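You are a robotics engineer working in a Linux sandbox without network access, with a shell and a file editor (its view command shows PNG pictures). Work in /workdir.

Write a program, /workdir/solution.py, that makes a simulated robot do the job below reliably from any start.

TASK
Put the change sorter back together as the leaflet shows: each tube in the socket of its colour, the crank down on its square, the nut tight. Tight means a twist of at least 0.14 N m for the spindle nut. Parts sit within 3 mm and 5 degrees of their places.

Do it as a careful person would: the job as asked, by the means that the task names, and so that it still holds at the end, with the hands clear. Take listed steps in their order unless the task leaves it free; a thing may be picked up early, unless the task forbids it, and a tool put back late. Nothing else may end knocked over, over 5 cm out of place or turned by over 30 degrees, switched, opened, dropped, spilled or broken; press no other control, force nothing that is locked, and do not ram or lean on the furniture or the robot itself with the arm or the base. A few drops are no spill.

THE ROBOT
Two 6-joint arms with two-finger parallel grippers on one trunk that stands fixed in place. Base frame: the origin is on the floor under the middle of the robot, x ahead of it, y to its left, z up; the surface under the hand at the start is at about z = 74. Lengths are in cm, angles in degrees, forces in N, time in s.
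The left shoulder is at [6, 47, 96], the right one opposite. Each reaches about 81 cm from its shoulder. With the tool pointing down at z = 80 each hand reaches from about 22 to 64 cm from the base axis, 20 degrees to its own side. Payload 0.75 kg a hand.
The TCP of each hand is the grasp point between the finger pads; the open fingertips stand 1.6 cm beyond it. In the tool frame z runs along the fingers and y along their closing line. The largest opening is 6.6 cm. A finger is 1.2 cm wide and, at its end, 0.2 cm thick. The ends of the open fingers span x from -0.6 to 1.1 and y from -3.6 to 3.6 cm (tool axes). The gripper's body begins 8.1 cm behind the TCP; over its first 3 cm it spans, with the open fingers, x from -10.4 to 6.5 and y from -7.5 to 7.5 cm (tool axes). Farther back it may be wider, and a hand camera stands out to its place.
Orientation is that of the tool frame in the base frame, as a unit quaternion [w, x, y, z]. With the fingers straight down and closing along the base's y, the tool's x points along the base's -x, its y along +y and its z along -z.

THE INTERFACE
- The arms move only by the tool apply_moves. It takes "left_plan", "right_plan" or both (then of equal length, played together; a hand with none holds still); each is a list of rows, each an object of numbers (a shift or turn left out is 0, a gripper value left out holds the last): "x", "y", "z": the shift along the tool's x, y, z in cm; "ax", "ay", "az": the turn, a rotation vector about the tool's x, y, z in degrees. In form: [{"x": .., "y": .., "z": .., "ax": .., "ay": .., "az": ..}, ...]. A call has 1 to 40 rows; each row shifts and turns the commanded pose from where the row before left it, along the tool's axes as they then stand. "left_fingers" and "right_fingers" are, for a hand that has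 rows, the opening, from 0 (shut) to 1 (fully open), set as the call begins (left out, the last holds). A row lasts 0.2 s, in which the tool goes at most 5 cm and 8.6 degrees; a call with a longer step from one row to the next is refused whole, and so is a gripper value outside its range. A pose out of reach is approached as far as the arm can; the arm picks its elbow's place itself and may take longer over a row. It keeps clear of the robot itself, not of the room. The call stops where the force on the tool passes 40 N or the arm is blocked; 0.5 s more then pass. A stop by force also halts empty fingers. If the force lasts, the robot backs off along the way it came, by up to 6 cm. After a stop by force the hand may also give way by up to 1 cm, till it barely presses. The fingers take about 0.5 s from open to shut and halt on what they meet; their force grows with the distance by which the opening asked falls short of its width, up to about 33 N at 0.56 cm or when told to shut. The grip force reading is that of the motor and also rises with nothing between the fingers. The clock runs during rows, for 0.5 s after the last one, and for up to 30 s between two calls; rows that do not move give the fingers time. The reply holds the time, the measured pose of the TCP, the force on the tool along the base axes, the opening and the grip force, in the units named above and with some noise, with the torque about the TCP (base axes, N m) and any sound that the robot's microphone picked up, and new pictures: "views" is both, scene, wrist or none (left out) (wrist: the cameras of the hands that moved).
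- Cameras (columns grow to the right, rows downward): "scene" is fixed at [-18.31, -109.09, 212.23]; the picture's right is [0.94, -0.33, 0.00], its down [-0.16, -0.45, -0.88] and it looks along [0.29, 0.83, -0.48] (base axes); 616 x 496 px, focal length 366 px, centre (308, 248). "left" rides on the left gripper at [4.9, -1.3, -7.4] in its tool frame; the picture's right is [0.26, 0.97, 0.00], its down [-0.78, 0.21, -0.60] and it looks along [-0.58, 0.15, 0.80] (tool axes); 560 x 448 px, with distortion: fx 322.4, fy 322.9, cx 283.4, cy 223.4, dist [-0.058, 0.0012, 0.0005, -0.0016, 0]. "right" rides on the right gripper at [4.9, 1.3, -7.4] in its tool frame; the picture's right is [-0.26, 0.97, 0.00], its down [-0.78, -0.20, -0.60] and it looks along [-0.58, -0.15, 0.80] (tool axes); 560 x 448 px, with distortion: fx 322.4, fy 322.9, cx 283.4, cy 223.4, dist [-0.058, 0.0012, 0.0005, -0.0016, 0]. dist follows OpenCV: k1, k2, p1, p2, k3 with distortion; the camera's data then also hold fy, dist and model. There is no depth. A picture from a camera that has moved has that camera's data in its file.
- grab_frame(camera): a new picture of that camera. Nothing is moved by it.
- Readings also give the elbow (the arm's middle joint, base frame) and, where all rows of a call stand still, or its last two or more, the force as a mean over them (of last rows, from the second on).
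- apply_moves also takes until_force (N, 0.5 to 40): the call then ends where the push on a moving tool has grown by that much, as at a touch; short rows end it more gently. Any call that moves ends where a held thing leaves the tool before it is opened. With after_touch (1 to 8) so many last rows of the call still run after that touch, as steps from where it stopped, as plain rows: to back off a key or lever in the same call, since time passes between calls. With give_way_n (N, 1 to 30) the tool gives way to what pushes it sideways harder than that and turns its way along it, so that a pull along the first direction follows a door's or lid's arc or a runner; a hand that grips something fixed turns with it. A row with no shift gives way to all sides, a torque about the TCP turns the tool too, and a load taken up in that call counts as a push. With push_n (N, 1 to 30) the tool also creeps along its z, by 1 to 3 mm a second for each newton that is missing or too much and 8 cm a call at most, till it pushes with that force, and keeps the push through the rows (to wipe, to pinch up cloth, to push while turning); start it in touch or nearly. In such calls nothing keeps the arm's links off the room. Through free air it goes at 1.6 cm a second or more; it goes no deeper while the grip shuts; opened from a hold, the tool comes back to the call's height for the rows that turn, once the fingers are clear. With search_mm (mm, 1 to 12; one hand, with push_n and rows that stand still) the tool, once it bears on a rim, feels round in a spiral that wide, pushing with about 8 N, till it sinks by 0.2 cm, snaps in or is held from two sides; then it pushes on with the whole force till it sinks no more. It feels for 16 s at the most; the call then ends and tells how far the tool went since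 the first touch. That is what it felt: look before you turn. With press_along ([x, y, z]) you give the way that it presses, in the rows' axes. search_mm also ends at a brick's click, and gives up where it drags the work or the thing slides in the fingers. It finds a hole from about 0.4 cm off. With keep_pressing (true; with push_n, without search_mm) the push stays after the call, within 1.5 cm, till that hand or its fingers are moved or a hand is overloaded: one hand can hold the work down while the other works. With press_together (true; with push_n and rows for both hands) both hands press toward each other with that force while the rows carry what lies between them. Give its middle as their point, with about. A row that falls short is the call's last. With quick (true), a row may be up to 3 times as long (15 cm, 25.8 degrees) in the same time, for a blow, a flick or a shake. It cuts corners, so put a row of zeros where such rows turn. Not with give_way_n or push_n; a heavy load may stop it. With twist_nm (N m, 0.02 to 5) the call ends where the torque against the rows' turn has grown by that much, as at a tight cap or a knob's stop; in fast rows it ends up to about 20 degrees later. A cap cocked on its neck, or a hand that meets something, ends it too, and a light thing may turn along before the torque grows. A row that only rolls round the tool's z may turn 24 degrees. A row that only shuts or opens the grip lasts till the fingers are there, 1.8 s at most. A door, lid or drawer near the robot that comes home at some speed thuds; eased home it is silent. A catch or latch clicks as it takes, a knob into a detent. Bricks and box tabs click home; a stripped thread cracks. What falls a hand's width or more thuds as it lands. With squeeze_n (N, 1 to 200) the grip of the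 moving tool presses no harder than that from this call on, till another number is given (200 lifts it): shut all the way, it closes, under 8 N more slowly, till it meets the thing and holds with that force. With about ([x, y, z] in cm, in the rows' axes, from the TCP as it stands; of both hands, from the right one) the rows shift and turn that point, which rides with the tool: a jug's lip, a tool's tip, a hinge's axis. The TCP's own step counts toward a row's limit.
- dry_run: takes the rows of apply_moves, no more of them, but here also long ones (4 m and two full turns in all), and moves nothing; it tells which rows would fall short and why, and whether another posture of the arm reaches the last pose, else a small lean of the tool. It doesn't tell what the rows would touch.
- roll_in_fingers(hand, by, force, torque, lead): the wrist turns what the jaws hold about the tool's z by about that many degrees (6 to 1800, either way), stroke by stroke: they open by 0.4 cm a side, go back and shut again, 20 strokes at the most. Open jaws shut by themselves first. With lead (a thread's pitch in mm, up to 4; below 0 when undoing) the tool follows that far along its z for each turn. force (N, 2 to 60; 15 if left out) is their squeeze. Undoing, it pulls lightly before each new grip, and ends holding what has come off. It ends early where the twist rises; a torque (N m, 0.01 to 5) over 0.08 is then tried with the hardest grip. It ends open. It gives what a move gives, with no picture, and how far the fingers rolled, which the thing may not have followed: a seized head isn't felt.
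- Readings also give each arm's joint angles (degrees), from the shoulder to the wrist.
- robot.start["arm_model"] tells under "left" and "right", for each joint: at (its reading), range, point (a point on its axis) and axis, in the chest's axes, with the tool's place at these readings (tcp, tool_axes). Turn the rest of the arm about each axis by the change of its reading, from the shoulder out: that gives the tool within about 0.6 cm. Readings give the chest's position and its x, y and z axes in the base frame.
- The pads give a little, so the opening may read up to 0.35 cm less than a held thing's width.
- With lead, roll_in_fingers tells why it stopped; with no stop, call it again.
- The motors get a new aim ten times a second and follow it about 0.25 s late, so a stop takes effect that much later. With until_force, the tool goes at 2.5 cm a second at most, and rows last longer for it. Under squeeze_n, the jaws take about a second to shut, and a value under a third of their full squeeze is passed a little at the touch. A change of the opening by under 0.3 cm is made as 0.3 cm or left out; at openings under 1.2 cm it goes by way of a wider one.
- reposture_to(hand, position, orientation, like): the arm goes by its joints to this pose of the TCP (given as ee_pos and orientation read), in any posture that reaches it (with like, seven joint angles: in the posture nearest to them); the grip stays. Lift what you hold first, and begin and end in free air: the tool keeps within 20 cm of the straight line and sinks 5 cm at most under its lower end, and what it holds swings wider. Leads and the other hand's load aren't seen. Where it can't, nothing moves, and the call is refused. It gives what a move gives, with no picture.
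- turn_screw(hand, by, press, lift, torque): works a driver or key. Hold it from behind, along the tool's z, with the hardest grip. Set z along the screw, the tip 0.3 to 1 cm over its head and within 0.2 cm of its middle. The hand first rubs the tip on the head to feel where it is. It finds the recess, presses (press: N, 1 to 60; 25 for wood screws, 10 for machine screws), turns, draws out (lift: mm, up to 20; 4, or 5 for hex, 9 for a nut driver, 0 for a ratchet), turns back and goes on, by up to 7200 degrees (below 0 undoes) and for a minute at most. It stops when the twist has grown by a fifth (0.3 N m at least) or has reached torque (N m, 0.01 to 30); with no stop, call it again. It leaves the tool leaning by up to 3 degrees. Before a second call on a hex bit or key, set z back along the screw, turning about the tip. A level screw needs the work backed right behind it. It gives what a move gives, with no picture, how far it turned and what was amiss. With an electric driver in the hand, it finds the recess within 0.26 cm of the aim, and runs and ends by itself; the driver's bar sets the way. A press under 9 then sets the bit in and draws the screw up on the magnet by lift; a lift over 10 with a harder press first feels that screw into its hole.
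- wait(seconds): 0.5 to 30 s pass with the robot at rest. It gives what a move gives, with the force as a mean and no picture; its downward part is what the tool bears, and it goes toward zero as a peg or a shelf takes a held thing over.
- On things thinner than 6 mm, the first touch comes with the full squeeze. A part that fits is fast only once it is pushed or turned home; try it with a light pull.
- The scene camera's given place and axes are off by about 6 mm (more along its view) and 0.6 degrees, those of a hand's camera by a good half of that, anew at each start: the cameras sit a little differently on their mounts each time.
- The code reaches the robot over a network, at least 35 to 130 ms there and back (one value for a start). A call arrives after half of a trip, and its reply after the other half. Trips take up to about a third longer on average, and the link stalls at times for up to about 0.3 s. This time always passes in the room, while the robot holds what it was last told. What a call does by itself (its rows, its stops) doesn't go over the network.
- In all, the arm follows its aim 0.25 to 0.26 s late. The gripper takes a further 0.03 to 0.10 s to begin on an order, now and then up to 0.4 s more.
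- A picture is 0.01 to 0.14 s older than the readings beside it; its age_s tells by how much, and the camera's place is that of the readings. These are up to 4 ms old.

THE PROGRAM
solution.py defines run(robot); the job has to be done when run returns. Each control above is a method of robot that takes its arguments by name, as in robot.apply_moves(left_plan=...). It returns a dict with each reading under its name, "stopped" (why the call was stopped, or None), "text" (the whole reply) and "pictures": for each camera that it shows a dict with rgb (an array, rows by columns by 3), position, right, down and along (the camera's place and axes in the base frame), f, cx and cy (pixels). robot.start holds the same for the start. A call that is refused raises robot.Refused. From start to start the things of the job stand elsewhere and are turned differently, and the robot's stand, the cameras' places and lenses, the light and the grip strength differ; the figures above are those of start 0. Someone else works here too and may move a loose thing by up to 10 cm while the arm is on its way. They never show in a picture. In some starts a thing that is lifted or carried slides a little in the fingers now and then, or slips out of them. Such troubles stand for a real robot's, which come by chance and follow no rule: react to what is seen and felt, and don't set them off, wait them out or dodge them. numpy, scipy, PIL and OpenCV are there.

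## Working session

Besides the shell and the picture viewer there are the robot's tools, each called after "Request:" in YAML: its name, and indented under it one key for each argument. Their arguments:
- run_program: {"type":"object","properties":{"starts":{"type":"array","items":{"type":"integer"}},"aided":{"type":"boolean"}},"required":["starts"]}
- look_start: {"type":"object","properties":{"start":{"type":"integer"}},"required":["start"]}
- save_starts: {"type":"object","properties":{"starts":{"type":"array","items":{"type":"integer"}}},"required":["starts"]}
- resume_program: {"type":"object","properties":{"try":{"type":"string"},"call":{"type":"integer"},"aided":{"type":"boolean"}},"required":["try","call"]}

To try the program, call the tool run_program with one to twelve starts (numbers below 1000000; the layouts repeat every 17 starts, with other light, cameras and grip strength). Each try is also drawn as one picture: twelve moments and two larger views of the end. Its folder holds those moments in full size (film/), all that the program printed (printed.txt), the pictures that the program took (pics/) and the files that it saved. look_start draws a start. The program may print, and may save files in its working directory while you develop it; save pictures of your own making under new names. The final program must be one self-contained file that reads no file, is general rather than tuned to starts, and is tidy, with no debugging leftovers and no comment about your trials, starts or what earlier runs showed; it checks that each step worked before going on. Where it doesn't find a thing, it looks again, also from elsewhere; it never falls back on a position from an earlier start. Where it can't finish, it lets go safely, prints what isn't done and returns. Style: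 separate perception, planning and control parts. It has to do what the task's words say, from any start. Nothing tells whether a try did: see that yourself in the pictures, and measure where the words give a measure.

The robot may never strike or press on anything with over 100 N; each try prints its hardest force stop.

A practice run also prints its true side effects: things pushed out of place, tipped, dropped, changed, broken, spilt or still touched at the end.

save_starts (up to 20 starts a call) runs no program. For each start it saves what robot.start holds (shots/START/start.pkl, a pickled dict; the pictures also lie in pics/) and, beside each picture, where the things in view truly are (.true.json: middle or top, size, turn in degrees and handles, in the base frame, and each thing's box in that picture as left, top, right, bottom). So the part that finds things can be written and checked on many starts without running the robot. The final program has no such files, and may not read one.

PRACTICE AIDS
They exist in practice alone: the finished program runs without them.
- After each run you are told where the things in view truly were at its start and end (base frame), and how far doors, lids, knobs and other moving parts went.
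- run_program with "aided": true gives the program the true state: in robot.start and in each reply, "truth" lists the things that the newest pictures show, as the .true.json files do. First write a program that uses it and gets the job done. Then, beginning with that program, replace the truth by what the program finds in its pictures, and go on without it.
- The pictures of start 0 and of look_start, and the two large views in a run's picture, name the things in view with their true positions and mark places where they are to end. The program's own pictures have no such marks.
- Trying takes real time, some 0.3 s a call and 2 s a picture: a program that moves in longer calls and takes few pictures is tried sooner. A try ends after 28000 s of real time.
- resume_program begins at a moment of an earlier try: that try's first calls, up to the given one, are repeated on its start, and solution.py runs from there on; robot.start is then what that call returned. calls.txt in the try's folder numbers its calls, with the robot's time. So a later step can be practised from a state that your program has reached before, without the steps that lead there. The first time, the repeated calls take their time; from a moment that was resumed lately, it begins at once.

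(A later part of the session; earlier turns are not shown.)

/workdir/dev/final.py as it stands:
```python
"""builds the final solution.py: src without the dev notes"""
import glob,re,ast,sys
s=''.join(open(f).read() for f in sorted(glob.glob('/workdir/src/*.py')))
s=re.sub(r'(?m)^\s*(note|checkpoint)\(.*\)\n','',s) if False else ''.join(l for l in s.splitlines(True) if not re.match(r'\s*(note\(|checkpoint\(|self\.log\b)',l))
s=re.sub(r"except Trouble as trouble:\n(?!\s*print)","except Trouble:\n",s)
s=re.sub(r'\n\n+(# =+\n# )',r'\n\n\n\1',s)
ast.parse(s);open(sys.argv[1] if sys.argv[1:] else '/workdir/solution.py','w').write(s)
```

```bash
cd /workdir; python3 dev/final.py /tmp/final.py; wc /tmp/final.py; awk 'length>120{print FILENAME": "FNR": "length}' /tmp/final.py; grep -n "note\b\|checkpoint\|\.log\b\|self\.log" /tmp/final.py; sed -n 1,95p src/a_geometry.py; cat src/c_robot.py
```

```text
  2926  17755 154542 /tmp/final.py
1110:                              picture.hsv[..., 1] / 0.06, np.log(picture.hsv[..., 2] + 0.02) / 0.5])
1128:                    cost = (miss / slack + np.abs(np.log(shares)).mean() + abs(self.room(point[None]) - 1.5) / 3
1905:    def note(self, reply):
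1935:            self.note(self.robot.reposture_to(hand=self.hand, position=pose[:3, 3].tolist(),
1955:                self.note(self.robot.apply_moves(**{self.hand + '_plan': rows[first:first + 40]}, **chosen))
2050:            arm.note(reply)
"""Puts the change sorter together: tubes, shield, rail, bowl, disc, crank, nut.

Lengths are in cm and angles in degrees. A pose is a 4 x 4 matrix; a twist is a
shift followed by a rotation vector in radians.
"""
from collections import namedtuple
from itertools import permutations, product

import cv2
import numpy as np
from scipy.spatial.transform import Rotation


# =============================================================================
# Geometry
# =============================================================================

def turn(axis, degrees):
    """Pose, or array of poses, turned about a coordinate axis."""
    angle = np.radians(degrees)
    i, j = {'x': (1, 2), 'y': (2, 0), 'z': (0, 1)}[axis]
    pose = np.tile(np.eye(4), np.shape(angle) + (1, 1))
    pose[..., i, i] = pose[..., j, j] = np.cos(angle)
    pose[..., j, i] = np.sin(angle)
    pose[..., i, j] = -np.sin(angle)
    return pose


def shift(x=0.0, y=0.0, z=0.0):
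    """Pose, or array of poses, shifted along the coordinate axes."""
    offset = np.stack(np.broadcast_arrays(x, y, z), -1)
    pose = np.tile(np.eye(4), offset.shape[:-1] + (1, 1))
    pose[..., :3, 3] = offset
    return pose


DOWN = turn('y', 180)


def inverse(pose):
    return np.linalg.inv(pose)


def transform(pose, points):
    """Points (n x 3) carried by a pose, or by each of an array of poses."""
    return points @ np.swapaxes(pose[..., :3, :3], -1, -2) + pose[..., None, :3, 3]


def about(point, pose):
    """A turn, or array of turns, about this point in place of the origin."""
    return shift(*point) @ pose @ shift(*np.negative(point))


def twist_pose(twist):
    pose = shift(*twist[:3])
    pose[:3, :3] = cv2.Rodrigues(np.array(twist[3:], float))[0]
    return pose


def pose_twist(pose):
    return np.r_[pose[:3, 3], Rotation.from_matrix(pose[:3, :3]).as_rotvec()]


def adjoint(pose):
    """Matrix that takes a twist from the axes of a pose to those of its parent."""
    rotation = pose[:3, :3]
    matrix = np.zeros((6, 6))
    matrix[:3, :3] = matrix[3:, 3:] = rotation
    matrix[:3, 3:] = np.cross(pose[:3, 3], rotation.T).T
    return matrix


def gap(first, second):
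    """Distance and angle between two poses."""
    twist = pose_twist(inverse(first) @ second)
    return np.linalg.norm(twist[:3]), np.degrees(np.linalg.norm(twist[3:]))


def yaw_of(pose):
    return np.degrees(np.arctan2(pose[1, 0], pose[0, 0]))


def lean_of(pose):
    """Angle between the z axis of a pose and the vertical."""
    return np.degrees(np.arccos(np.clip(pose[..., 2, 2], -1, 1)))


def wrap(degrees, period=360):
    return (degrees + period / 2) % period - period / 2


def unit(vectors):
    return vectors / np.maximum(np.linalg.norm(vectors, axis=-1, keepdims=True), 1e-9)



# =============================================================================
# Model of the robot
# =============================================================================

HANDS = ('left', 'right')
OTHER_HAND = {'left': 'right', 'right': 'left'}
SIDE = {'left': 1, 'right': -1}
SHOULDER = {'left': np.array([6, 47, 96.0]), 'right': np.array([6, -47, 96.0])}
ELBOW_OFFSET, LINK_LENGTH, HAND_LENGTH = 5.955, 30.0, 19.975
UPPER_ARM, KINK = np.hypot(ELBOW_OFFSET, LINK_LENGTH), np.arctan2(ELBOW_OFFSET, LINK_LENGTH)
JOINT_AXES = 'zyyzyz'
LINKS = [shift(), shift(ELBOW_OFFSET, 0, LINK_LENGTH), shift(z=LINK_LENGTH),
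         shift(), shift(), shift(z=HAND_LENGTH)]
# The working range keeps away from the joint stops and the singular postures.
JOINT_LOW = np.array([-110, -70, 25, -120, 8, -170.0])
JOINT_HIGH = np.array([110, 70, 150, 120, 123, 170.0])
# Torque, in N cm, that bends each joint by a degree.
JOINT_STIFFNESS = np.array([140, 140, 140, 35, 35, 35])
FULL_OPENING = 6.6
CAMERA_MOUNT = {'left': twist_pose([4.8351, -1.3047, -7.3153, -0.5433, -0.4182, 1.2638]),
                'right': twist_pose([4.8365, 1.3097, -7.4198, -0.4483, -0.5821, 1.7600])}

# Sections of a finger: z, then the spans in x and, from the pad outward, in y.
FINGER_SECTIONS = np.array([[1.62, -0.26, 0.74, 0.00, 0.15], [-3.5, -2.10, 1.80, 0.50, 2.47],
                            [-4.4, -2.50, 2.60, 0.55, 2.55], [-5.1, -2.70, 2.65, 0.55, 2.55],
                            [-7.3, -2.00, 1.90, 0.55, 2.55]])
# Balls that cover the gripper's body and the wrist: x, y, z, radius.
BODY_BALLS = np.array(
    [(x, y, -8.6, 1.8) for x in (-1.1, 1.5) for y in np.linspace(-6.4, 6.4, 7)]
    + [(x, y, z, 1.7) for x, z in ((5.4, -8.0), (4.0, -9.5)) for y in (-1.4, 1.4)]
    + [(x, y, -11.7, 2.7) for x in (-9.7, -7.2, -4.7) for y in (-1.0, 1.0)]
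    + [(-0.7, 0, -12.0, 3.6), (0, 0, -16.0, 4.0), (0, 0, -20.0, 4.2)])
# The plate that both arms stand on.
PLINTH = Shape(9, Box((-30, 18.5), (-70, 70), (70, 82.5), BLACK))


def joint_margin(joints):
    """Degrees left to the nearest end of the working range."""
    return np.minimum(joints - JOINT_LOW, JOINT_HIGH - joints).min(-1)


def spare_reach(joints):
    """How much farther from the shoulder the wrist can go."""
    def reach(elbow):
        return (UPPER_ARM + LINK_LENGTH) * np.cos((np.radians(elbow) - KINK) / 2)

    return reach(JOINT_LOW[2]) - reach(joints[..., 2])


def joint_loads(joints):
    """Lever of the arm's weight at each joint, as a share of its greatest."""
    q = np.radians(np.moveaxis(joints, -1, 0))
    upper, fore = np.sin(q[1] + 0.2), np.sin(q[1] + q[2])
    reach = np.cos(q[1] + q[2]) * np.cos(q[3]) * np.sin(q[4]) + fore * np.cos(q[4])
    roll = -fore * np.sin(q[3]) * np.sin(q[4])
    pitch = fore * np.cos(q[3]) * np.cos(q[4]) + np.cos(q[1] + q[2]) * np.sin(q[4])
    return np.stack([0 * fore, 0.55 * upper + 0.38 * fore + 0.07 * reach,
                     0.85 * fore + 0.15 * reach, roll, pitch, 0 * fore], -1)


def finger_corners(opening, levels):
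    """Corners of both fingers' sections at these levels, as finger x level x corner x 3."""
    z, *spans = FINGER_SECTIONS[::-1].T
    x_low, x_high, y_low, y_high = (np.interp(levels, z, span) for span in spans)
    corners = np.array([[x, y + opening / 2, levels]
                        for x in (x_low, (x_low + x_high) / 2, x_high) for y in (y_low, y_high)])
    corners = corners.transpose(2, 0, 1)
    return np.stack([corners, corners * [1, -1, 1]])


def hand_balls(opening, coarse=False):
    """Balls, in the tool's axes, that cover the whole hand."""
    if coarse:
        middles = finger_corners(opening, np.array([0.8, -2, -5])).mean(2).reshape(-1, 3)
        return np.vstack([np.c_[middles, [0.9, 1.8, 2.5] * 2], BODY_BALLS])
    tips = finger_corners(opening, np.r_[1.62:-3:-0.65, -3.5:-7.5:-0.9]).reshape(-1, 3)
    return np.vstack([np.c_[tips, np.interp(-tips[:, 2], [-1.6, 1, 5], [0, 0.05, 0.4])], BODY_BALLS])


def joint_twists(frames):
    """Twist of the tool, in base axes, for one degree of each joint."""
    axes = [frame[:3, 'xyz'.index(axis)] for frame, axis in zip(frames, JOINT_AXES)]
    points = [frame[:3, 3] for frame in frames]
    return np.radians(np.c_[np.cross(points, axes), axes].T)


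class Linkage:
    """Relates an arm's joint readings to the poses of its links."""

    def __init__(self, hand):
        self.hand = hand
        # By joint: a fixed offset, a give in proportion to its load, and a passing flex.
        self.errors = np.zeros((3, 6))

    def _error(self, joints):
        offsets, give, flex = self.errors
        return offsets + give * joint_loads(joints) + flex

    def chain(self, joints):
        """Frames of the six joints, and the tool's pose."""
        frames, pose = [], shift(*SHOULDER[self.hand])
        for axis, angle, link in zip(JOINT_AXES, np.moveaxis(joints + self._error(joints), -1, 0), LINKS):
            frames.append(pose @ turn(axis, angle))
            pose = frames[-1] @ link
        return frames, pose

    def tool(self, joints):
        return self.chain(joints)[1]

    def solve(self, pose, least_elbow=0):
        """Joint angles that come nearest to a pose, or to each of an array of poses."""
        wrist = pose[..., :3, 3] - HAND_LENGTH * pose[..., :3, 2] - SHOULDER[self.hand]
        cosine = ((wrist ** 2).sum(-1) - UPPER_ARM ** 2 - LINK_LENGTH ** 2) / (2 * UPPER_ARM * LINK_LENGTH)
        bend = np.maximum(np.arccos(np.clip(cosine, -1, 1)), np.radians(least_elbow) - KINK)
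        waist = np.degrees(np.arctan2(wrist[..., 1], wrist[..., 0]))
        shoulder = np.degrees(np.arctan2(np.hypot(wrist[..., 0], wrist[..., 1]), wrist[..., 2]) - KINK
                              - np.arctan2(LINK_LENGTH * np.sin(bend), UPPER_ARM + LINK_LENGTH * np.cos(bend)))
        elbow = np.degrees(bend + KINK)
        rest = turn('y', -shoulder - elbow) @ turn('z', -waist) @ pose
        angles = np.stack([waist, shoulder, elbow, np.degrees(np.arctan2(rest[..., 1, 2], rest[..., 0, 2])),
                           lean_of(rest), np.degrees(np.arctan2(rest[..., 2, 1], -rest[..., 2, 0]))], -1)
        return angles - self._error(angles - self.errors[0])

    def stretch(self, joints):
        """The way of the joints, as a unit vector, that takes the wrist straight away from the shoulder."""
        frames = self.chain(joints)[0]
        outward = unit(frames[3][:3, 3] - SHOULDER[self.hand])
        return unit(np.linalg.lstsq(joint_twists(frames), np.r_[outward, 0, 0, 0], rcond=None)[0])

    def balls(self, joints, carried):
        """Centres and radii of balls on the arm's links and of those that the tool carries."""
        frames, tool = self.chain(joints)
        shoulder, elbow, wrist = (frames[i][..., None, :3, 3] for i in (1, 2, 3))
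        share = np.linspace(0, 1, 7)[:-1, None]
        centres = [transform(tool, carried[:, :3]), elbow + share * (wrist - elbow),
                   shoulder + share[3:] * (elbow - shoulder)]
        return np.concatenate(centres, -2), np.r_[carried[:, 3], np.full(9, 4.0)]

    def bend(self, joints, point):
        """Degrees by which each joint has to be led ahead to press down with 1 N at a point."""
        twists = np.degrees(joint_twists(self.chain(joints)[0]))
        return -(twists[2] + np.cross(twists[3:].T, point)[:, 2]) / JOINT_STIFFNESS

    def line(self, start, goal, step, angle_step):
        """Joint angles in a straight line to the goal, so close that the tool moves a step at most."""
        tools = self.tool(np.linspace(start, goal, 9))
        moves = [gap(a, b) for a, b in zip(tools, tools[1:])]
        count = int(8 * (np.max(moves, 0) / [step, angle_step]).max()) + 1
        return np.linspace(start, goal, count + 1)[1:]


def read_joints(hand, reply):
    """Joint angles that best fit all of a reply's rounded readings."""
    waist, shoulder, _, elbow, roll, pitch, spin = reply[hand + '_joint angles']
    sign = -SIDE[hand]
    joints = np.array([sign * waist, shoulder, elbow, sign * roll, pitch, sign * spin])
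    frames, tool = Linkage(hand).chain(joints)
    twists = joint_twists(frames)
    rows, misses = [np.eye(6) / 0.04], [np.zeros(6)]
    for key, point, used, spread in (('_ee_pos', tool[:3, 3], 6, 0.01),
                                     ('_elbow', frames[2][:3, 3], 2, 0.04)):
        motion = twists[:3] + np.cross(twists[3:].T, point).T
        rows.append(motion * (np.arange(6) < used) / spread)
        misses.append((reply[hand + key] - point) / spread)
    return joints + np.linalg.lstsq(np.vstack(rows), np.concatenate(misses), rcond=None)[0]
```

```bash
cd /workdir; cat src/i_tightening.py
```

```text
# =============================================================================
# Control: turning the nut and the crank
# =============================================================================

class Turning(Station):
    """A hand that turns a part about the spindle. Angles count clockwise from where its stroke starts."""

    OPENING, HEADROOM = 4.2, 0.1

    def __init__(self, bench, name, seat, grasps):
        super().__init__(bench, name, seat, dict.fromkeys(HANDS, grasps))
        self.sag = 0.0      # how far under its aim the hand comes to rest here

    def tools(self, angles, lift=0.0):
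        """Poses to aim at, to have the tool on the part at these angles."""
        return self.tool_at(self.height() + self.HEADROOM + self.sag + lift, turn('z', -np.asarray(angles)))

    def look(self, slide):
        """Looks at the part, which may have gone down that far, and at what may have turned with it."""
        self.world.loosen(self.name, covariance((0, 0, slide), 0))
        self.world.loosen('disc', covariance(0, (0, 0, 5)))
        self.world.loosen('base', on_table(0.2, 2))
        super().look(slide)
        if self.bench.vision.misses[self.name] >= 2:
            raise Trouble(f'the {self.name} is not on the spindle')

    def approach(self):
        """Brings the open fingers round the part."""
        bench = self.bench
        bench.make_way(self.hand, self.ahead())
        if not bench.travel(self.hand, self.linkage.solve(self.tools(0) @ shift(z=-APPROACH)), self.OPENING):
            raise Trouble(f'no way to the {self.name}')
        self.watch()
        self.look(0.2)
        bench.glide(self.hand, self.tools(0) @ shift(z=-2.5))
        self.look(0.1)
        bench.glide(self.hand, self.tools(0), 0.8, learn=False)

    def line_up(self):
        """Corrects the place of the open fingers at the start of the stroke, most of all their height."""
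        for aside in (0.25, 0.5, 0.5):
            miss = (self.world.pose(self.hand) - self.tools(0, -self.sag))[:3, 3]
            self.sag = np.clip(self.sag - 0.5 * miss[2], -0.2, 0.6)
            note('line up', miss, self.sag)
            if abs(miss[2]) < 0.25 and np.linalg.norm(miss) < aside:
                return
            self.bench.glide(self.hand, self.tools(0), learn=False)

    def take_hold(self, squeeze):
        """Shuts the fingers at the start of the stroke, until they are found to be on the part."""
        for _ in range(3):
            self.line_up()
            self.arm.shut(squeeze)
            if -0.35 < self.arm.opening - self.grasp.width < 0.15:
                return
            note('missed', self.name, self.arm.opening)
            self.arm.set_fingers(self.OPENING)
            self.bench.glide(self.hand, self.tools(0, 1.5), 0.5)
            self.look(0.2)
            self.bench.glide(self.hand, self.tools(0), 0.8, learn=False)
        raise Trouble(f'the fingers miss the {self.name}')


class Centring(Turning):
    """Turns the crank by its knob to the middle of its play on the square."""

    OPENING, SQUEEZE = 3.4, 6

    def __init__(self, bench):
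        seat = Seat('base', bench.world.pose('crank', 'base'), 360, [Ledge(0)])
        super().__init__(bench, 'crank', seat, KNOB_GRASPS)
        if np.isinf(self.cost):
            raise Trouble('no hand can turn the crank')

    def turn_to(self, angle):
        """Swings the hand to this angle; returns the one at which the crank is then seen."""
        self.bench.glide(self.hand, self.tools(angle), 0.5, learn=False)
        self.look(0)
        note('crank', angle, -yaw_of(self.offset()))
        return -yaw_of(self.offset())

    def run(self):
        """Takes up the play, so that the disc turns along, and goes back by half of it."""
        self.approach()
        self.take_hold(self.SQUEEZE)
        angle, excess = 2 * CRANK_PLAY, CRANK_PLAY / 2
        middle = self.turn_to(angle) - excess
        for _ in range(3):
            if abs(excess) > 1.5:
                angle -= excess
                excess = self.turn_to(angle) - middle
        self.arm.set_fingers(self.OPENING)
        self.bench.back_off(self.hand)


class Tightening(Turning):
    """Turns the nut down in strokes. The pads slip on it, so that the squeeze limits the twist."""

    LIGHT_SQUEEZE, FIRM_SQUEEZES = 3, (18, 20, 24, 24, HARDEST, HARDEST, HARDEST)
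    WANTED_TWIST, LEAST_TWIST = 0.23, 0.18      # N m, over what the arm's friction gives
    ROUNDS = 40

    def __init__(self, bench):
        super().__init__(bench, 'nut', SEATS['nut'], PARTS['nut'].grasps)
        if np.isinf(self.cost):
            raise Defeat('no hand can turn the nut')
        self.stages = np.arange(8, min(self.span, 56) + 1, 8)
        self.idle_twist = None

    def remaining(self):
        """How far the nut still has to go down."""
        return self.height() + self.seat.thread

    def sweep(self, end, lift=0.0, **options):
        """Swings the hand about the spindle to this angle of the stroke; tells if nothing stopped it."""
        start = self.span / 2 - yaw_of(self.grip() @ inverse(self.tools(self.span / 2))
                                       @ self.world.pose(self.hand) @ inverse(self.grip()))
        step = np.interp(180 - lean_of(self.grip()), [0, 45], [7.5, 5])
        angles = np.linspace(start, end, int(abs(end - start) / step) + 2)[1:]
        path = self.bench.reach(self.hand, self.tools(angles, lift * (angles != end)))
        try:
            self.arm.follow(path, **options)
        except Trouble:
            return False
        return True

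    def swing_back(self):
        """Opens the fingers and takes them back to the start of the stroke."""
        self.arm.set_fingers(self.OPENING)
        if not self.sweep(0, 0.25):
            note('swing back stopped')
            self.look(0.2)
            self.sweep(0, 0.25)

    def run_down(self):
        """Gives the nut up to a turn with a light squeeze; tells if it is still free to go on.

        Near the end the strokes are short, since pads that slip far on a stopped nut roll off it.
        """
        before = self.remaining()
        span, wanted = (self.span, before - 0.07) if before > 0.14 else (min(self.span, 70), before + 0.08)
        advance = THREAD_PITCH * span / 360
        count = int(np.clip(wanted / advance, 2, 400 / span))
        for index in range(count):
            self.take_hold(self.LIGHT_SQUEEZE)
            held = self.sweep(span, learn=False, relax=False) and self.arm.opening > self.grasp.width - 0.35
            self.swing_back()
            note('stroke', held)
            if not held or (count - index) % 2:
                self.look(0.1)
        return self.remaining() > 0.02 and before - self.remaining() > 0.3 * count * advance

    def feel_centre(self):
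        """Takes it that a firm squeeze has drawn the nut midway between the pads."""
        held = self.world.pose('nut', self.hand)
        across = adjoint(held)[1]
        miss = transform(held, PARTS['nut'].shape.centre[None])[0, 1]
        note('centre', miss)
        self.world.loosen('base', on_table(0.1, 0.3))
        self.world.observe(self.hand, 'nut', shift(y=-miss) @ held, np.outer(across, across) / 0.04 ** 2)

    def twists(self, idle=0.0):
        """Turns the hand stage by stage until its twist is enough, and back; returns the twist at each stage."""
        twists = []
        for angle in self.stages:
            if max(twists, default=0) >= self.WANTED_TWIST or not self.sweep(angle, learn=False, relax=False):
                break
            twists.append(self.arm.twist() - idle)
        note('twists', np.array([*twists, 0, 0][:9] if len(twists) == 6 else twists), idle)
        self.swing_back()
        return twists or [0]

    def firm_stroke(self, squeeze):
        """One short stroke with a firm squeeze; returns the greatest twist that the nut took."""
        if self.idle_twist is None:
            self.line_up()
            self.idle_twist = np.median(self.twists())
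        self.take_hold(squeeze)
        self.feel_centre()
        twist = max(self.twists(self.idle_twist))
        self.look(0.15)
        if self.bench.vision.misses['base']:
            raise Trouble('the base has turned with the nut')
        return twist

    def run(self):
        """Runs the nut down with a light squeeze, and squeezes harder each time it goes no further."""
        self.approach()
        twists, free = [], True
        for _ in range(self.ROUNDS):
            if free:
                free = self.run_down()
            else:
                twists.append(self.firm_stroke(self.FIRM_SQUEEZES[len(twists)]))
                free = twists[-1] < self.LEAST_TWIST
                if free and self.remaining() > 0.1:
                    twists = []
            note('strokes', free, self.remaining(), np.array(twists))
            if sum(twist >= self.WANTED_TWIST for twist in twists) >= 2 or len(twists) == len(self.FIRM_SQUEEZES):
                break
        self.bench.back_off(self.hand)
        if self.remaining() > 0.2 or max(twists, default=0) < self.LEAST_TWIST:
            raise Trouble('the nut is not tight')
```

```bash
cd /workdir; python3 dev/final.py; python3 -c "
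import solution; print(solution.run)"; df -h /workdir | tail -1
```

```text
<function run at 0x7fad08a76fc0>
/dev/vda        252G   13G   69G  16% /
```

Request:
run_program:
  starts: [388,389,390,391,392,393,394,395,396,397,398,399]

```text
start 388: the program ran to its end; ended at 1218 s after 524 calls; force stops 0; side effects: none; picture: runs/058_start388/film.png
truly, at the start (base frame, cm): change sorter base middle [54.9, -3.0, 83.5], turned -95.0 degrees; dime tube middle [53.2, 44.3, 77.7], turned -83.0 degrees; penny tube middle [35.7, 40.5, 77.7], turned 107.0 degrees; nickel tube middle [39.1, 9.3, 77.7], turned -42.0 degrees; quarter tube middle [32.2, 13.0, 77.7], turned -52.0 degrees; front shield middle [63.4, 17.5, 78.2], turned -97.0 degrees; coin rail middle [46.2, 24.9, 74.8], turned -69.0 degrees; hopper bowl middle [47.2, -24.5, 75.9], turned -38.0 degrees; pocket disc middle [59.6, -40.9, 76.7], turned -95.0 degrees; hand crank middle [43.3, -43.1, 75.6], turned -43.0 degrees; spindle nut middle [38.5, -6.6, 74.7], turned -63.0 degrees; shield stand middle [63.5, 17.5, 75.1], turned -97.0 degrees
truly, at the end (base frame, cm): change sorter base middle [54.9, -3.0, 83.5], turned -95.0 degrees; dime tube middle [50.1, 3.1, 79.7], turned -113.0 degrees; penny tube middle [49.8, -0.6, 79.7], turned -168.0 degrees; nickel tube middle [49.5, -4.2, 79.7], turned 28.0 degrees; quarter tube middle [49.1, -8.1, 79.7], turned -37.0 degrees; front shield middle [47.0, -2.2, 79.8], turned -95.0 degrees; coin rail middle [48.8, -2.4, 84.6], turned -95.0 degrees; hopper bowl middle [56.1, -3.1, 87.7], turned -95.0 degrees; pocket disc middle [56.5, -3.2, 89.0], turned -124.0 degrees; hand crank middle [56.0, -3.9, 92.5], turned -123.0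 degrees; spindle nut middle [56.6, -3.2, 92.5], turned 41.0 degrees
The change sorter is together and its nut is tight.

start 389: the program ran to its end; ended at 1187 s after 480 calls; force stops 0; side effects: none; picture: runs/058_start389/film.png
truly, at the start (base frame, cm): change sorter base middle [50.8, 4.2, 83.5], turned -86.0 degrees; dime tube middle [28.9, 33.2, 77.7], turned 101.0 degrees; penny tube middle [30.4, 27.6, 77.7], turned -73.0 degrees; nickel tube middle [34.2, 43.1, 77.7], turned 43.0 degrees; quarter tube middle [52.4, 32.5, 77.7], turned 154.0 degrees; front shield middle [60.7, 32.6, 78.2], turned -80.0 degrees; coin rail middle [44.2, 30.2, 74.8], turned -87.0 degrees; hopper bowl middle [60.8, -14.8, 75.9], turned 75.0 degrees; pocket disc middle [40.0, -14.6, 76.7], turned -26.0 degrees; hand crank middle [30.5, 3.3, 75.6], turned -89.0 degrees; spindle nut middle [38.3, -36.1, 74.7], turned -60.0 degrees
truly, at the end (base frame, cm): change sorter base middle [50.8, 4.3, 83.5], turned -86.0 degrees; dime tube middle [45.2, 9.5, 79.7], turned -89.0 degrees; penny tube middle [45.4, 5.9, 79.7], turned 166.0 degrees; nickel tube middle [45.6, 2.3, 79.7], turned -134.0 degrees; quarter tube middle [45.9, -1.6, 79.7], turned 51.0 degrees; front shield middle [43.0, 3.7, 79.8], turned -86.0 degrees; coin rail middle [44.7, 3.8, 84.6], turned -86.0 degrees; hopper bowl middle [52.1, 4.5, 87.7], turned -86.0 degrees; pocket disc middle [52.5, 4.4, 89.0], turned -26.0 degrees; hand crank middle [53.3, 4.0, 92.5], turned -26.0 degrees; spindle nut middle [52.5, 4.4, 92.5], turned 114.0 degrees
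The change sorter is together and its nut is tight.

start 390: the program ran to its end; ended at 1072 s after 462 calls; force stops 0; side effects: none; picture: runs/058_start390/film.png
truly, at the start (base frame, cm): change sorter base middle [52.0, 4.5, 83.5], turned 173.0 degrees; dime tube middle [60.0, 20.9, 77.7], turned 7.0 degrees; penny tube middle [53.0, 22.3, 77.7], turned -159.0 degrees; nickel tube middle [35.2, 17.9, 77.7], turned -147.0 degrees; quarter tube middle [31.1, 11.4, 77.7], turned 56.0 degrees; front shield middle [50.7, 35.2, 78.2], turned -108.0 degrees; coin rail middle [39.6, 37.8, 74.8], turned -83.0 degrees; hopper bowl middle [54.7, -14.1, 75.9], turned -102.0 degrees; pocket disc middle [60.9, -35.8, 76.7], turned 93.0 degrees; hand crank middle [36.3, -21.0, 75.6], turned -51.0 degrees; spindle nut middle [48.2, -29.4, 74.7], turned 129.0 degrees; shield stand middle [50.8, 35.1, 75.1], turned -108.0 degrees
truly, at the end (base frame, cm): change sorter base middle [52.1, 4.3, 83.5], turned 172.0 degrees; nickel tube middle [51.1, 9.8, 79.7], turned -111.0 degrees; quarter tube middle [47.3, 10.4, 79.7], turned 155.0 degrees; coin rail middle [52.9, 10.5, 84.6], turned 172.0 degrees; hopper bowl middle [51.9, 3.0, 87.7], turned 172.0 degrees; pocket disc middle [51.8, 2.6, 89.0], turned 53.0 degrees; hand crank middle [51.3, 1.8, 92.5], turned -127.0 degrees; spindle nut middle [51.8, 2.6, 92.5], turned -139.0 degrees; shield stand middle [50.5, 35.2, 75.1], turned -108.0 degrees
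The change sorter is together and its nut is tight.

start 391: the program ran to its end; ended at 994 s after 424 calls; force stops 0; side effects: none; picture: runs/058_start391/film.png
truly, at the start (base frame, cm): change sorter base middle [36.8, 13.2, 83.5], turned 97.0 degrees; dime tube middle [38.3, 54.4, 77.7], turned -87.0 degrees; penny tube middle [38.5, 27.2, 77.7], turned -52.0 degrees; nickel tube middle [29.9, 28.6, 77.7], turned 161.0 degrees; quarter tube middle [66.2, 26.7, 77.7], turned 159.0 degrees; front shield middle [56.8, 43.4, 78.2], turned -85.0 degrees; coin rail middle [39.1, 41.3, 74.8], turned -86.0 degrees; hopper bowl middle [56.4, -3.9, 75.9], turned -29.0 degrees; pocket disc middle [46.9, -20.5, 76.7], turned 18.0 degrees; hand crank middle [32.8, -28.8, 75.6], turned 143.0 degrees; spindle nut middle [37.6, -9.6, 74.7], turned -20.0 degrees; leaflet middle [77.1, -4.8, 87.3], turned -94.0 degrees
truly, at the end (base frame, cm): change sorter base middle [36.8, 13.2, 83.5], turned 97.0 degrees; dime tube middle [42.8, 8.4, 79.7], turned 70.0 degrees; penny tube middle [42.3, 11.9, 79.7], turned 44.0 degrees; nickel tube middle [41.9, 15.5, 79.7], turned -104.0 degrees; quarter tube middle [41.3, 19.5, 79.7], turned 90.0 degrees; front shield middle [44.6, 14.2, 79.8], turned -83.0 degrees; coin rail middle [42.9, 14.0, 84.6], turned 98.0 degrees; hopper bowl middle [35.6, 13.0, 87.7], turned 98.0 degrees; pocket disc middle [35.2, 13.0, 89.0], turned 126.0 degrees; hand crank middle [35.9, 13.6, 92.5], turned 38.0 degrees; spindle nut middle [35.1, 13.0, 92.5], turned 85.0 degrees
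While fitting the bowl: the bowl jams.
The change sorter is together and its nut is tight.

start 392: the program ran to its end; ended at 1452 s after 600 calls; force stops 0; side effects: none; picture: runs/058_start392/film.png
truly, at the start (base frame, cm): change sorter base middle [54.0, -0.4, 83.5], turned -6.0 degrees; dime tube middle [38.5, 35.0, 77.7], turned 16.0 degrees; penny tube middle [46.9, 41.6, 77.7], turned 174.0 degrees; nickel tube middle [51.2, 19.9, 77.7], turned -97.0 degrees; quarter tube middle [33.8, 2.6, 77.7], turned -138.0 degrees; front shield middle [69.4, 20.8, 78.2], turned -74.0 degrees; coin rail middle [36.2, 16.2, 74.8], turned -180.0 degrees; hopper bowl middle [52.9, -22.4, 75.9], turned -163.0 degrees; pocket disc middle [51.7, -44.9, 76.7], turned 21.0 degrees; hand crank middle [32.3, -17.6, 75.6], turned -24.0 degrees; spindle nut middle [41.3, -15.3, 74.7], turned 109.0 degrees
truly, at the end (base frame, cm): change sorter base middle [56.5, 6.7, 83.5], turned -6.0 degrees; dime tube middle [50.3, 2.1, 79.7], turned 138.0 degrees; front shield middle [55.6, -1.1, 79.8], turned -6.0 degrees; coin rail middle [55.9, 0.6, 84.6], turned -6.0 degrees; hopper bowl middle [56.7, 8.1, 87.7], turned -6.0 degrees; pocket disc middle [56.6, 8.4, 89.0], turned 49.0 degrees; hand crank middle [57.3, 7.8, 92.5], turned -42.0 degrees; spindle nut middle [56.7, 8.4, 92.5], turned 176.0 degrees
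While fitting the quarter tube: the base is not where it was.
The change sorter is together and its nut is tight.

start 393: the program ran to its end; ended at 960 s after 412 calls; force stops 0; side effects: none; picture: runs/058_start393/film.png
truly, at the start (base frame, cm): change sorter base middle [40.4, -5.1, 83.5], turned -173.0 degrees; dime tube middle [30.9, 28.4, 77.7], turned -133.0 degrees; penny tube middle [48.9, 8.5, 77.7], turned 119.0 degrees; nickel tube middle [21.4, 16.9, 77.7], turned -89.0 degrees; quarter tube middle [37.5, 10.4, 77.7], turned -168.0 degrees; front shield middle [53.0, 22.7, 78.2], turned -108.0 degrees; coin rail middle [40.3, 32.5, 74.8], turned 92.0 degrees; hopper bowl middle [49.4, -24.8, 75.9], turned -86.0 degrees; pocket disc middle [33.8, -40.5, 76.7], turned -114.0 degrees; hand crank middle [26.9, -22.4, 75.6], turned -13.0 degrees; spindle nut middle [58.4, -40.4, 74.7], turned -163.0 degrees; shield stand middle [53.1, 22.7, 75.1], turned -108.0 degrees
truly, at the end (base frame, cm): change sorter base middle [40.5, -5.3, 83.5], turned -174.0 degrees; dime tube middle [45.5, 0.6, 79.7], turned 20.0 degrees; penny tube middle [42.0, 0.2, 79.7], turned 89.0 degrees; nickel tube middle [38.3, -0.2, 79.7], turned -32.0 degrees; quarter tube middle [34.5, -0.6, 79.7], turned -102.0 degrees; front shield middle [39.7, 2.6, 79.8], turned 6.0 degrees; coin rail middle [39.9, 0.8, 84.6], turned -174.0 degrees; hopper bowl middle [40.6, -6.5, 87.7], turned -175.0 degrees; pocket disc middle [40.6, -7.0, 89.0], turned 141.0 degrees; hand crank middle [40.1, -7.7, 92.5], turned -130.0 degrees; spindle nut middle [40.7, -6.9, 92.5], turned -29.0 degrees
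The change sorter is together and its nut is tight.

start 394: the program ran to its end; ended at 1223 s after 496 calls; force stops 0; side effects: none; picture: runs/058_start394/film.png
truly, at the start (base frame, cm): change sorter base middle [52.5, 6.2, 83.5], turned -96.0 degrees; dime tube middle [39.3, 18.9, 77.7], turned 33.0 degrees; penny tube middle [34.3, 28.5, 77.7], turned 148.0 degrees; nickel tube middle [29.4, 38.4, 77.7], turned -18.0 degrees; quarter tube middle [32.7, 4.0, 77.7], turned -27.0 degrees; front shield middle [58.9, 29.8, 78.2], turned -99.0 degrees; coin rail middle [47.0, 34.2, 74.8], turned 89.0 degrees; hopper bowl middle [49.1, -18.2, 75.9], turned -143.0 degrees; pocket disc middle [55.4, -35.3, 76.7], turned 17.0 degrees; hand crank middle [30.8, 16.1, 75.6], turned 111.0 degrees; spindle nut middle [35.9, -22.6, 74.7], turned -17.0 degrees; shield stand middle [59.0, 29.8, 75.1], turned -99.0 degrees
truly, at the end (base frame, cm): change sorter base middle [52.5, 6.1, 83.5], turned -97.0 degrees; dime tube middle [47.9, 12.3, 79.7], turned -78.0 degrees; penny tube middle [47.4, 8.7, 79.7], turned 66.0 degrees; nickel tube middle [47.0, 5.1, 79.7], turned -148.0 degrees; quarter tube middle [46.5, 1.2, 79.7], turned -17.0 degrees; front shield middle [44.7, 7.1, 79.8], turned -97.0 degrees; coin rail middle [46.4, 6.9, 84.6], turned -97.0 degrees; hopper bowl middle [53.8, 6.0, 87.7], turned -97.0 degrees; pocket disc middle [54.2, 5.9, 89.0], turned -18.0 degrees; hand crank middle [55.0, 5.7, 92.5], turned -20.0 degrees; spindle nut middle [54.2, 5.9, 92.5], turned -62.0 degrees
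The change sorter is together and its nut is tight.

start 395: the program ran to its end; ended at 1118 s after 457 calls; force stops 0; side effects: none; picture: runs/058_start395/film.png
truly, at the start (base frame, cm): change sorter base middle [46.5, 0.8, 83.5], turned -173.0 degrees; dime tube middle [36.4, 36.2, 77.7], turned -144.0 degrees; penny tube middle [30.2, -2.9, 77.7], turned -97.0 degrees; nickel tube middle [36.2, 30.6, 77.7], turned 151.0 degrees; quarter tube middle [34.2, 15.2, 77.7], turned 10.0 degrees; front shield middle [58.6, 29.2, 78.2], turned -61.0 degrees; coin rail middle [43.7, 26.0, 74.8], turned 80.0 degrees; hopper bowl middle [51.8, -23.5, 75.9], turned -51.0 degrees; pocket disc middle [46.2, -43.9, 76.7], turned 15.0 degrees; hand crank middle [31.9, -25.3, 75.6], turned -116.0 degrees; spindle nut middle [57.2, -40.7, 74.7], turned -107.0 degrees
truly, at the end (base frame, cm): change sorter base middle [46.5, 0.7, 83.5], turned -173.0 degrees; dime tube middle [51.5, 6.7, 79.7], turned -12.0 degrees; penny tube middle [47.8, 6.3, 79.7], turned -121.0 degrees; nickel tube middle [44.2, 5.8, 79.7], turned 158.0 degrees; quarter tube middle [40.3, 5.4, 79.7], turned 117.0 degrees; front shield middle [45.7, 8.6, 79.8], turned 7.0 degrees; coin rail middle [45.9, 6.8, 84.6], turned -173.0 degrees; hopper bowl middle [46.7, -0.6, 87.7], turned -173.0 degrees; pocket disc middle [46.7, -1.0, 89.0], turned 142.0 degrees; hand crank middle [47.3, -0.3, 92.5], turned 52.0 degrees; spindle nut middle [46.8, -0.9, 92.5], turned 57.0 degrees
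While fitting the bowl: the bowl is not where it was.
While fitting the bowl: the bowl is not where it was.
The change sorter is together and its nut is tight.

start 396: the program ran to its end; ended at 1179 s after 481 calls; force stops 0; side effects: none; picture: runs/058_start396/film.png
truly, at the start (base frame, cm): change sorter base middle [46.8, -5.0, 83.5], turned -90.0 degrees; dime tube middle [42.0, 7.7, 77.7], turned -76.0 degrees; penny tube middle [33.1, -6.9, 77.7], turned 59.0 degrees; nickel tube middle [29.7, 0.4, 77.7], turned 13.0 degrees; quarter tube middle [44.9, 42.1, 77.7], turned -72.0 degrees; front shield middle [46.3, 19.0, 78.2], turned -110.0 degrees; coin rail middle [35.5, 16.7, 74.8], turned -83.0 degrees; hopper bowl middle [56.9, -27.3, 75.9], turned 56.0 degrees; pocket disc middle [59.3, -46.1, 76.7], turned 177.0 degrees; hand crank middle [31.3, -21.5, 75.6], turned 55.0 degrees; spindle nut middle [42.0, -31.4, 74.7], turned -11.0 degrees; shield stand middle [46.4, 19.0, 75.1], turned -110.0 degrees
truly, at the end (base frame, cm): change sorter base middle [46.8, -5.0, 83.5], turned -90.0 degrees; dime tube middle [41.5, 0.6, 79.7], turned -90.0 degrees; penny tube middle [41.5, -3.0, 79.7], turned 43.0 degrees; nickel tube middle [41.5, -6.7, 79.7], turned -31.0 degrees; quarter tube middle [41.5, -10.6, 79.7], turned 137.0 degrees; front shield middle [38.9, -5.1, 79.8], turned -90.0 degrees; coin rail middle [40.7, -5.1, 84.6], turned -90.0 degrees; hopper bowl middle [48.0, -5.0, 87.7], turned -90.0 degrees; pocket disc middle [48.5, -4.9, 89.0], turned -146.0 degrees; hand crank middle [47.8, -5.3, 92.5], turned -147.0 degrees; spindle nut middle [48.5, -5.0, 92.5], turned 169.0 degrees
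While fitting the rail: the left arm was stopped (stopped in row 5 (left hand): the held thing left the tool; the commanded pose is now the measured one).
The change sorter is together and its nut is tight.

start 397: the program ran to its end; ended at 1435 s after 624 calls; force stops 0; side effects: none; picture: runs/058_start397/film.png
truly, at the start (base frame, cm): change sorter base middle [56.8, 0.0, 83.5], turned -90.0 degrees; dime tube middle [43.4, -10.4, 77.7], turned -178.0 degrees; penny tube middle [49.9, 38.5, 77.7], turned 105.0 degrees; nickel tube middle [79.7, 30.7, 77.7], turned 90.0 degrees; quarter tube middle [44.3, 8.5, 77.7], turned 69.0 degrees; front shield middle [62.0, 24.8, 78.2], turned -102.0 degrees; coin rail middle [46.1, 24.2, 74.8], turned -47.0 degrees; hopper bowl middle [57.0, -21.1, 75.9], turned -86.0 degrees; pocket disc middle [48.0, -39.8, 76.7], turned -18.0 degrees; hand crank middle [42.3, -29.5, 75.6], turned 169.0 degrees; spindle nut middle [39.1, -5.3, 74.7], turned 161.0 degrees; shield stand middle [62.1, 24.8, 75.1], turned -102.0 degrees
truly, at the end (base frame, cm): change sorter base middle [56.7, -0.4, 83.5], turned -91.0 degrees; dime tube middle [51.6, 5.3, 79.7], turned 121.0 degrees; penny tube middle [51.4, 1.7, 79.7], turned -167.0 degrees; nickel tube middle [51.4, -2.0, 79.7], turned 72.0 degrees; quarter tube middle [51.3, -6.0, 79.7], turned 85.0 degrees; front shield middle [48.8, -0.2, 79.8], turned -91.0 degrees; coin rail middle [50.6, -0.2, 84.6], turned -91.0 degrees; hopper bowl middle [57.9, -0.5, 87.7], turned -91.0 degrees; pocket disc middle [58.3, -0.5, 89.0], turned -62.0 degrees; hand crank middle [57.5, -0.9, 92.5], turned -151.0 degrees; spindle nut middle [58.4, -0.5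, 92.5], turned -118.0 degrees
While fitting the nut: the nut is not where it was.
While fitting the nut: the nut is not where it was.
The change sorter is together and its nut is tight.

start 398: the program ran to its end; ended at 1610 s after 737 calls; force stops 0; side effects: none; picture: runs/058_start398/film.png
truly, at the start (base frame, cm): change sorter base middle [46.0, 2.3, 83.5], turned -86.0 degrees; dime tube middle [29.9, 31.3, 77.7], turned 167.0 degrees; penny tube middle [51.0, 29.9, 77.7], turned -18.0 degrees; nickel tube middle [32.1, 21.6, 77.7], turned -146.0 degrees; quarter tube middle [50.6, 43.5, 77.7], turned -39.0 degrees; front shield middle [62.1, 26.9, 78.2], turned -64.0 degrees; coin rail middle [42.3, 25.4, 74.8], turned -94.0 degrees; hopper bowl middle [41.8, -20.8, 75.9], turned 121.0 degrees; pocket disc middle [59.7, -34.0, 76.7], turned 85.0 degrees; hand crank middle [36.6, -37.0, 75.6], turned -76.0 degrees; spindle nut middle [28.9, -6.1, 74.7], turned 80.0 degrees; shield stand middle [62.3, 27.0, 75.1], turned -64.0 degrees
truly, at the end (base frame, cm): change sorter base middle [39.9, 3.9, 83.5], turned -80.0 degrees; dime tube middle [33.7, 8.6, 79.7], turned -17.0 degrees; penny tube middle [34.3, 5.0, 79.7], turned 18.0 degrees; nickel tube middle [34.9, 1.4, 79.7], turned -37.0 degrees; quarter tube middle [35.6, -2.4, 79.7], turned -170.0 degrees; front shield middle [32.1, 2.5, 79.8], turned -80.0 degrees; coin rail middle [33.8, 2.9, 84.6], turned -80.0 degrees; hopper bowl middle [41.1, 4.1, 87.7], turned -81.0 degrees; pocket disc middle [41.5, 4.2, 89.0], turned 158.0 degrees; hand crank middle [41.8, 5.1, 92.5], turned 69.0 degrees; spindle nut middle [41.6, 4.2, 92.5], turned 84.0 degrees
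While fitting the rail: the base is not where it was.
While fitting the rail: the rail does not go in.
While fitting the bowl: the bowl does not go in.
While fitting the disc: the right arm was stopped (stopped in row 6 (right hand): the held thing left the tool; the commanded pose is now the measured one).
While fitting the crank: the crank does not go in.
The change sorter is together and its nut is tight.

start 399: the program ran to its end; ended at 1193 s after 505 calls; force stops 0; side effects: none; picture: runs/058_start399/film.png
truly, at the start (base frame, cm): change sorter base middle [56.6, -4.2, 83.5], turned -112.0 degrees; dime tube middle [42.5, 19.1, 77.7], turned -168.0 degrees; penny tube middle [50.3, 36.9, 77.7], turned 16.0 degrees; nickel tube middle [33.1, 23.4, 77.7], turned 123.0 degrees; quarter tube middle [61.1, 25.5, 77.7], turned -97.0 degrees; front shield middle [68.1, 18.1, 78.2], turned -95.0 degrees; coin rail middle [36.6, 1.6, 74.8], turned -72.0 degrees; hopper bowl middle [58.9, -37.9, 75.9], turned 150.0 degrees; pocket disc middle [37.9, -35.8, 76.7], turned -169.0 degrees; hand crank middle [34.7, -17.3, 75.6], turned 97.0 degrees; spindle nut middle [40.3, -25.9, 74.7], turned -167.0 degrees; shield stand middle [68.3, 18.1, 75.1], turned -95.0 degrees
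truly, at the end (base frame, cm): change sorter base middle [56.6, -4.3, 83.5], turned -113.0 degrees; dime tube middle [53.8, 2.9, 79.7], turned -40.0 degrees; penny tube middle [52.4, -0.4, 79.7], turned 82.0 degrees; nickel tube middle [51.1, -3.9, 79.7], turned 11.0 degrees; quarter tube middle [49.6, -7.5, 79.7], turned -106.0 degrees; front shield middle [49.3, -1.2, 79.8], turned -113.0 degrees; coin rail middle [50.9, -2.0, 84.6], turned -113.0 degrees; hopper bowl middle [57.7, -4.8, 87.7], turned -113.0 degrees; pocket disc middle [58.1, -5.0, 89.0], turned -51.0 degrees; hand crank middle [57.4, -5.5, 92.5], turned -140.0 degrees; spindle nut middle [58.1, -4.9, 92.5], turned 132.0 degrees
The change sorter is together and its nut is tight.
```

```bash
cd /workdir; cp solution.py dev/final_058.py; ls runs/058_start390 runs/058_start390/film; ls runs/058_start390/pics | tail -5; tail -5 runs/058_start390/calls.txt | cut -c1-200
```

```text
runs/058_start390:
calls.txt
film
film.png
pics
printed.txt
solution.py

runs/058_start390/film:
00_0s.png
01_57s.png
02_84s.png
03_121s.png
04_184s.png
05_243s.png
06_344s.png
07_428s.png
08_621s.png
09_858s.png
10_954s.png
11_1072s.png
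504_right.png
507_left.json
507_left.png
509_right.json
509_right.png
458 1058.2 s apply_moves
459 1059.2 s apply_moves
460 1060.0 s apply_moves
461 1065.0 s apply_moves
462 1071.7 s apply_moves
```

View /workdir/runs/058_start390/film.png

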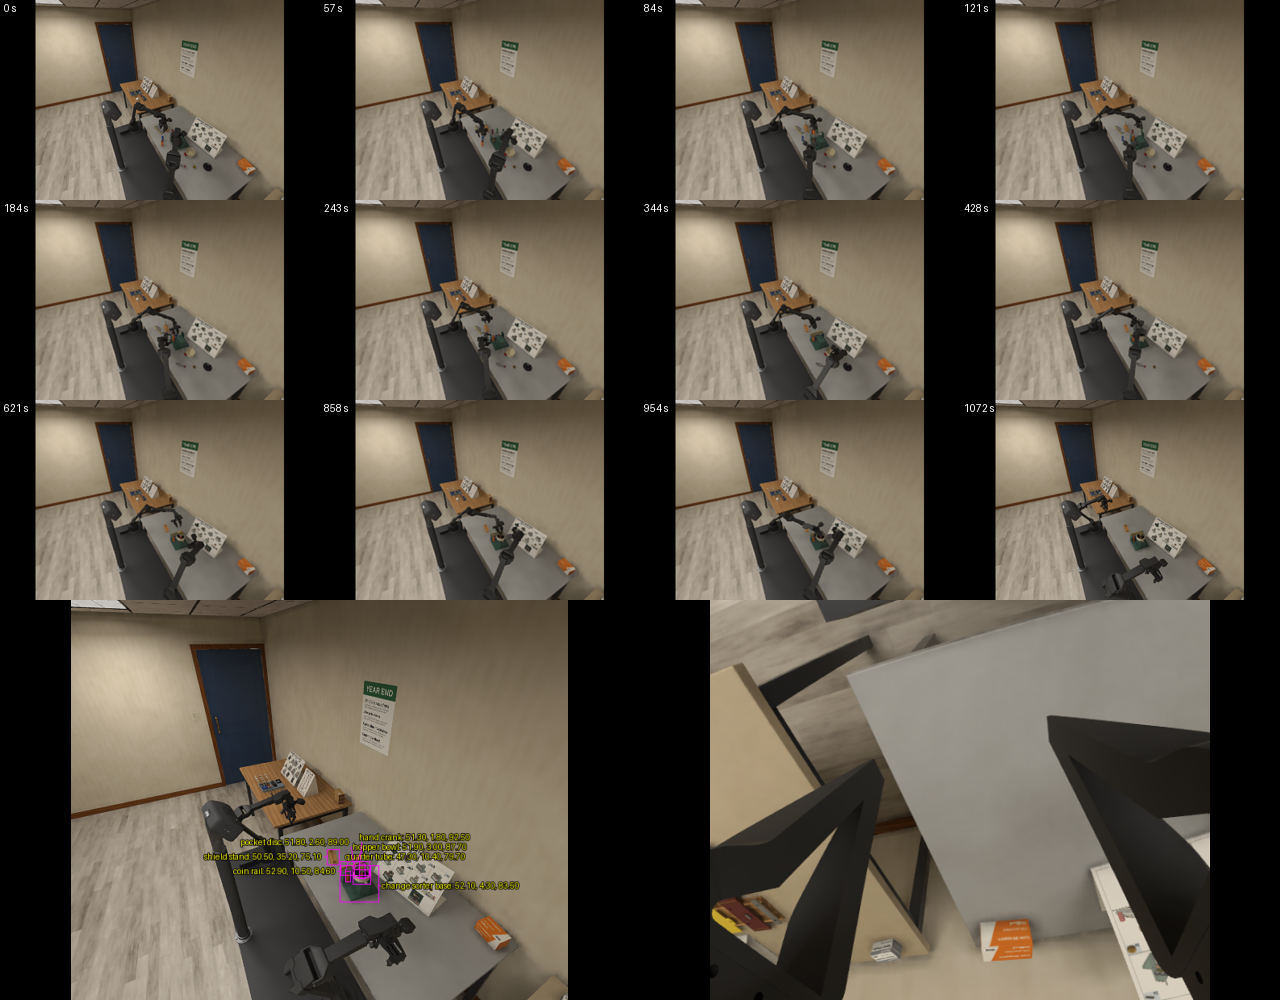

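View /workdir/runs/058_start392/film.png

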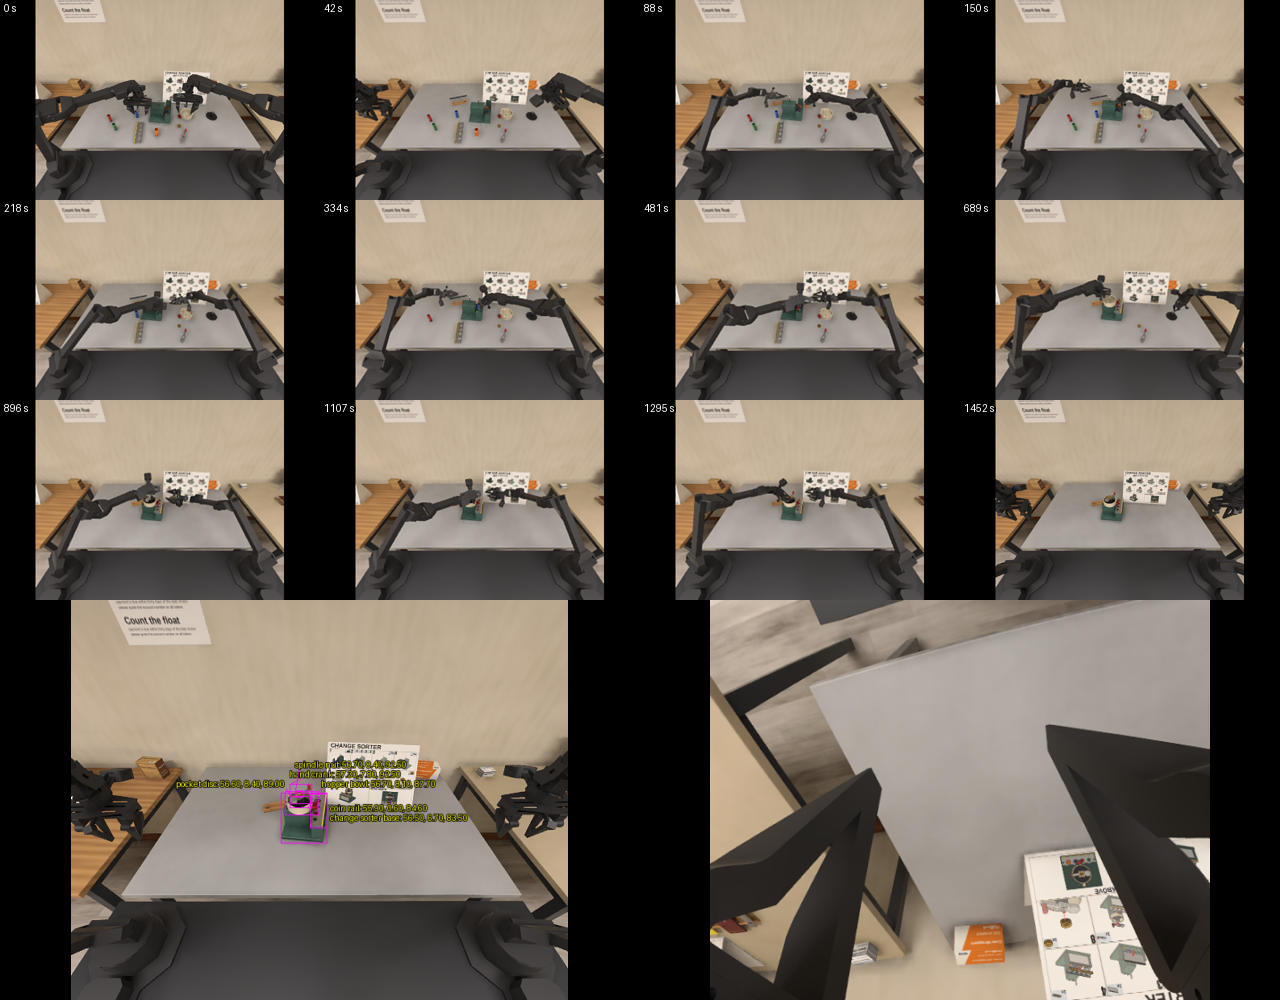

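```bash
cd /workdir; python3 - <<'EOF'
import cv2,glob,numpy as np
rows=[]
for s in (390,392):
    P=sorted(p for p in glob.glob(f'runs/058_start{s}/pics/*.png') if 'scene' not in p)
    ims=[cv2.imread(p) for p in P[-3:]]
    for im,p in zip(ims,P[-3:]): cv2.putText(im,p[9:],(4,16),0,.5,(0,255,255),1)
    rows.append(np.hstack(ims))
cv2.imwrite('v/a.png',np.vstack(rows))
EOF
```

```text
(no output)
```

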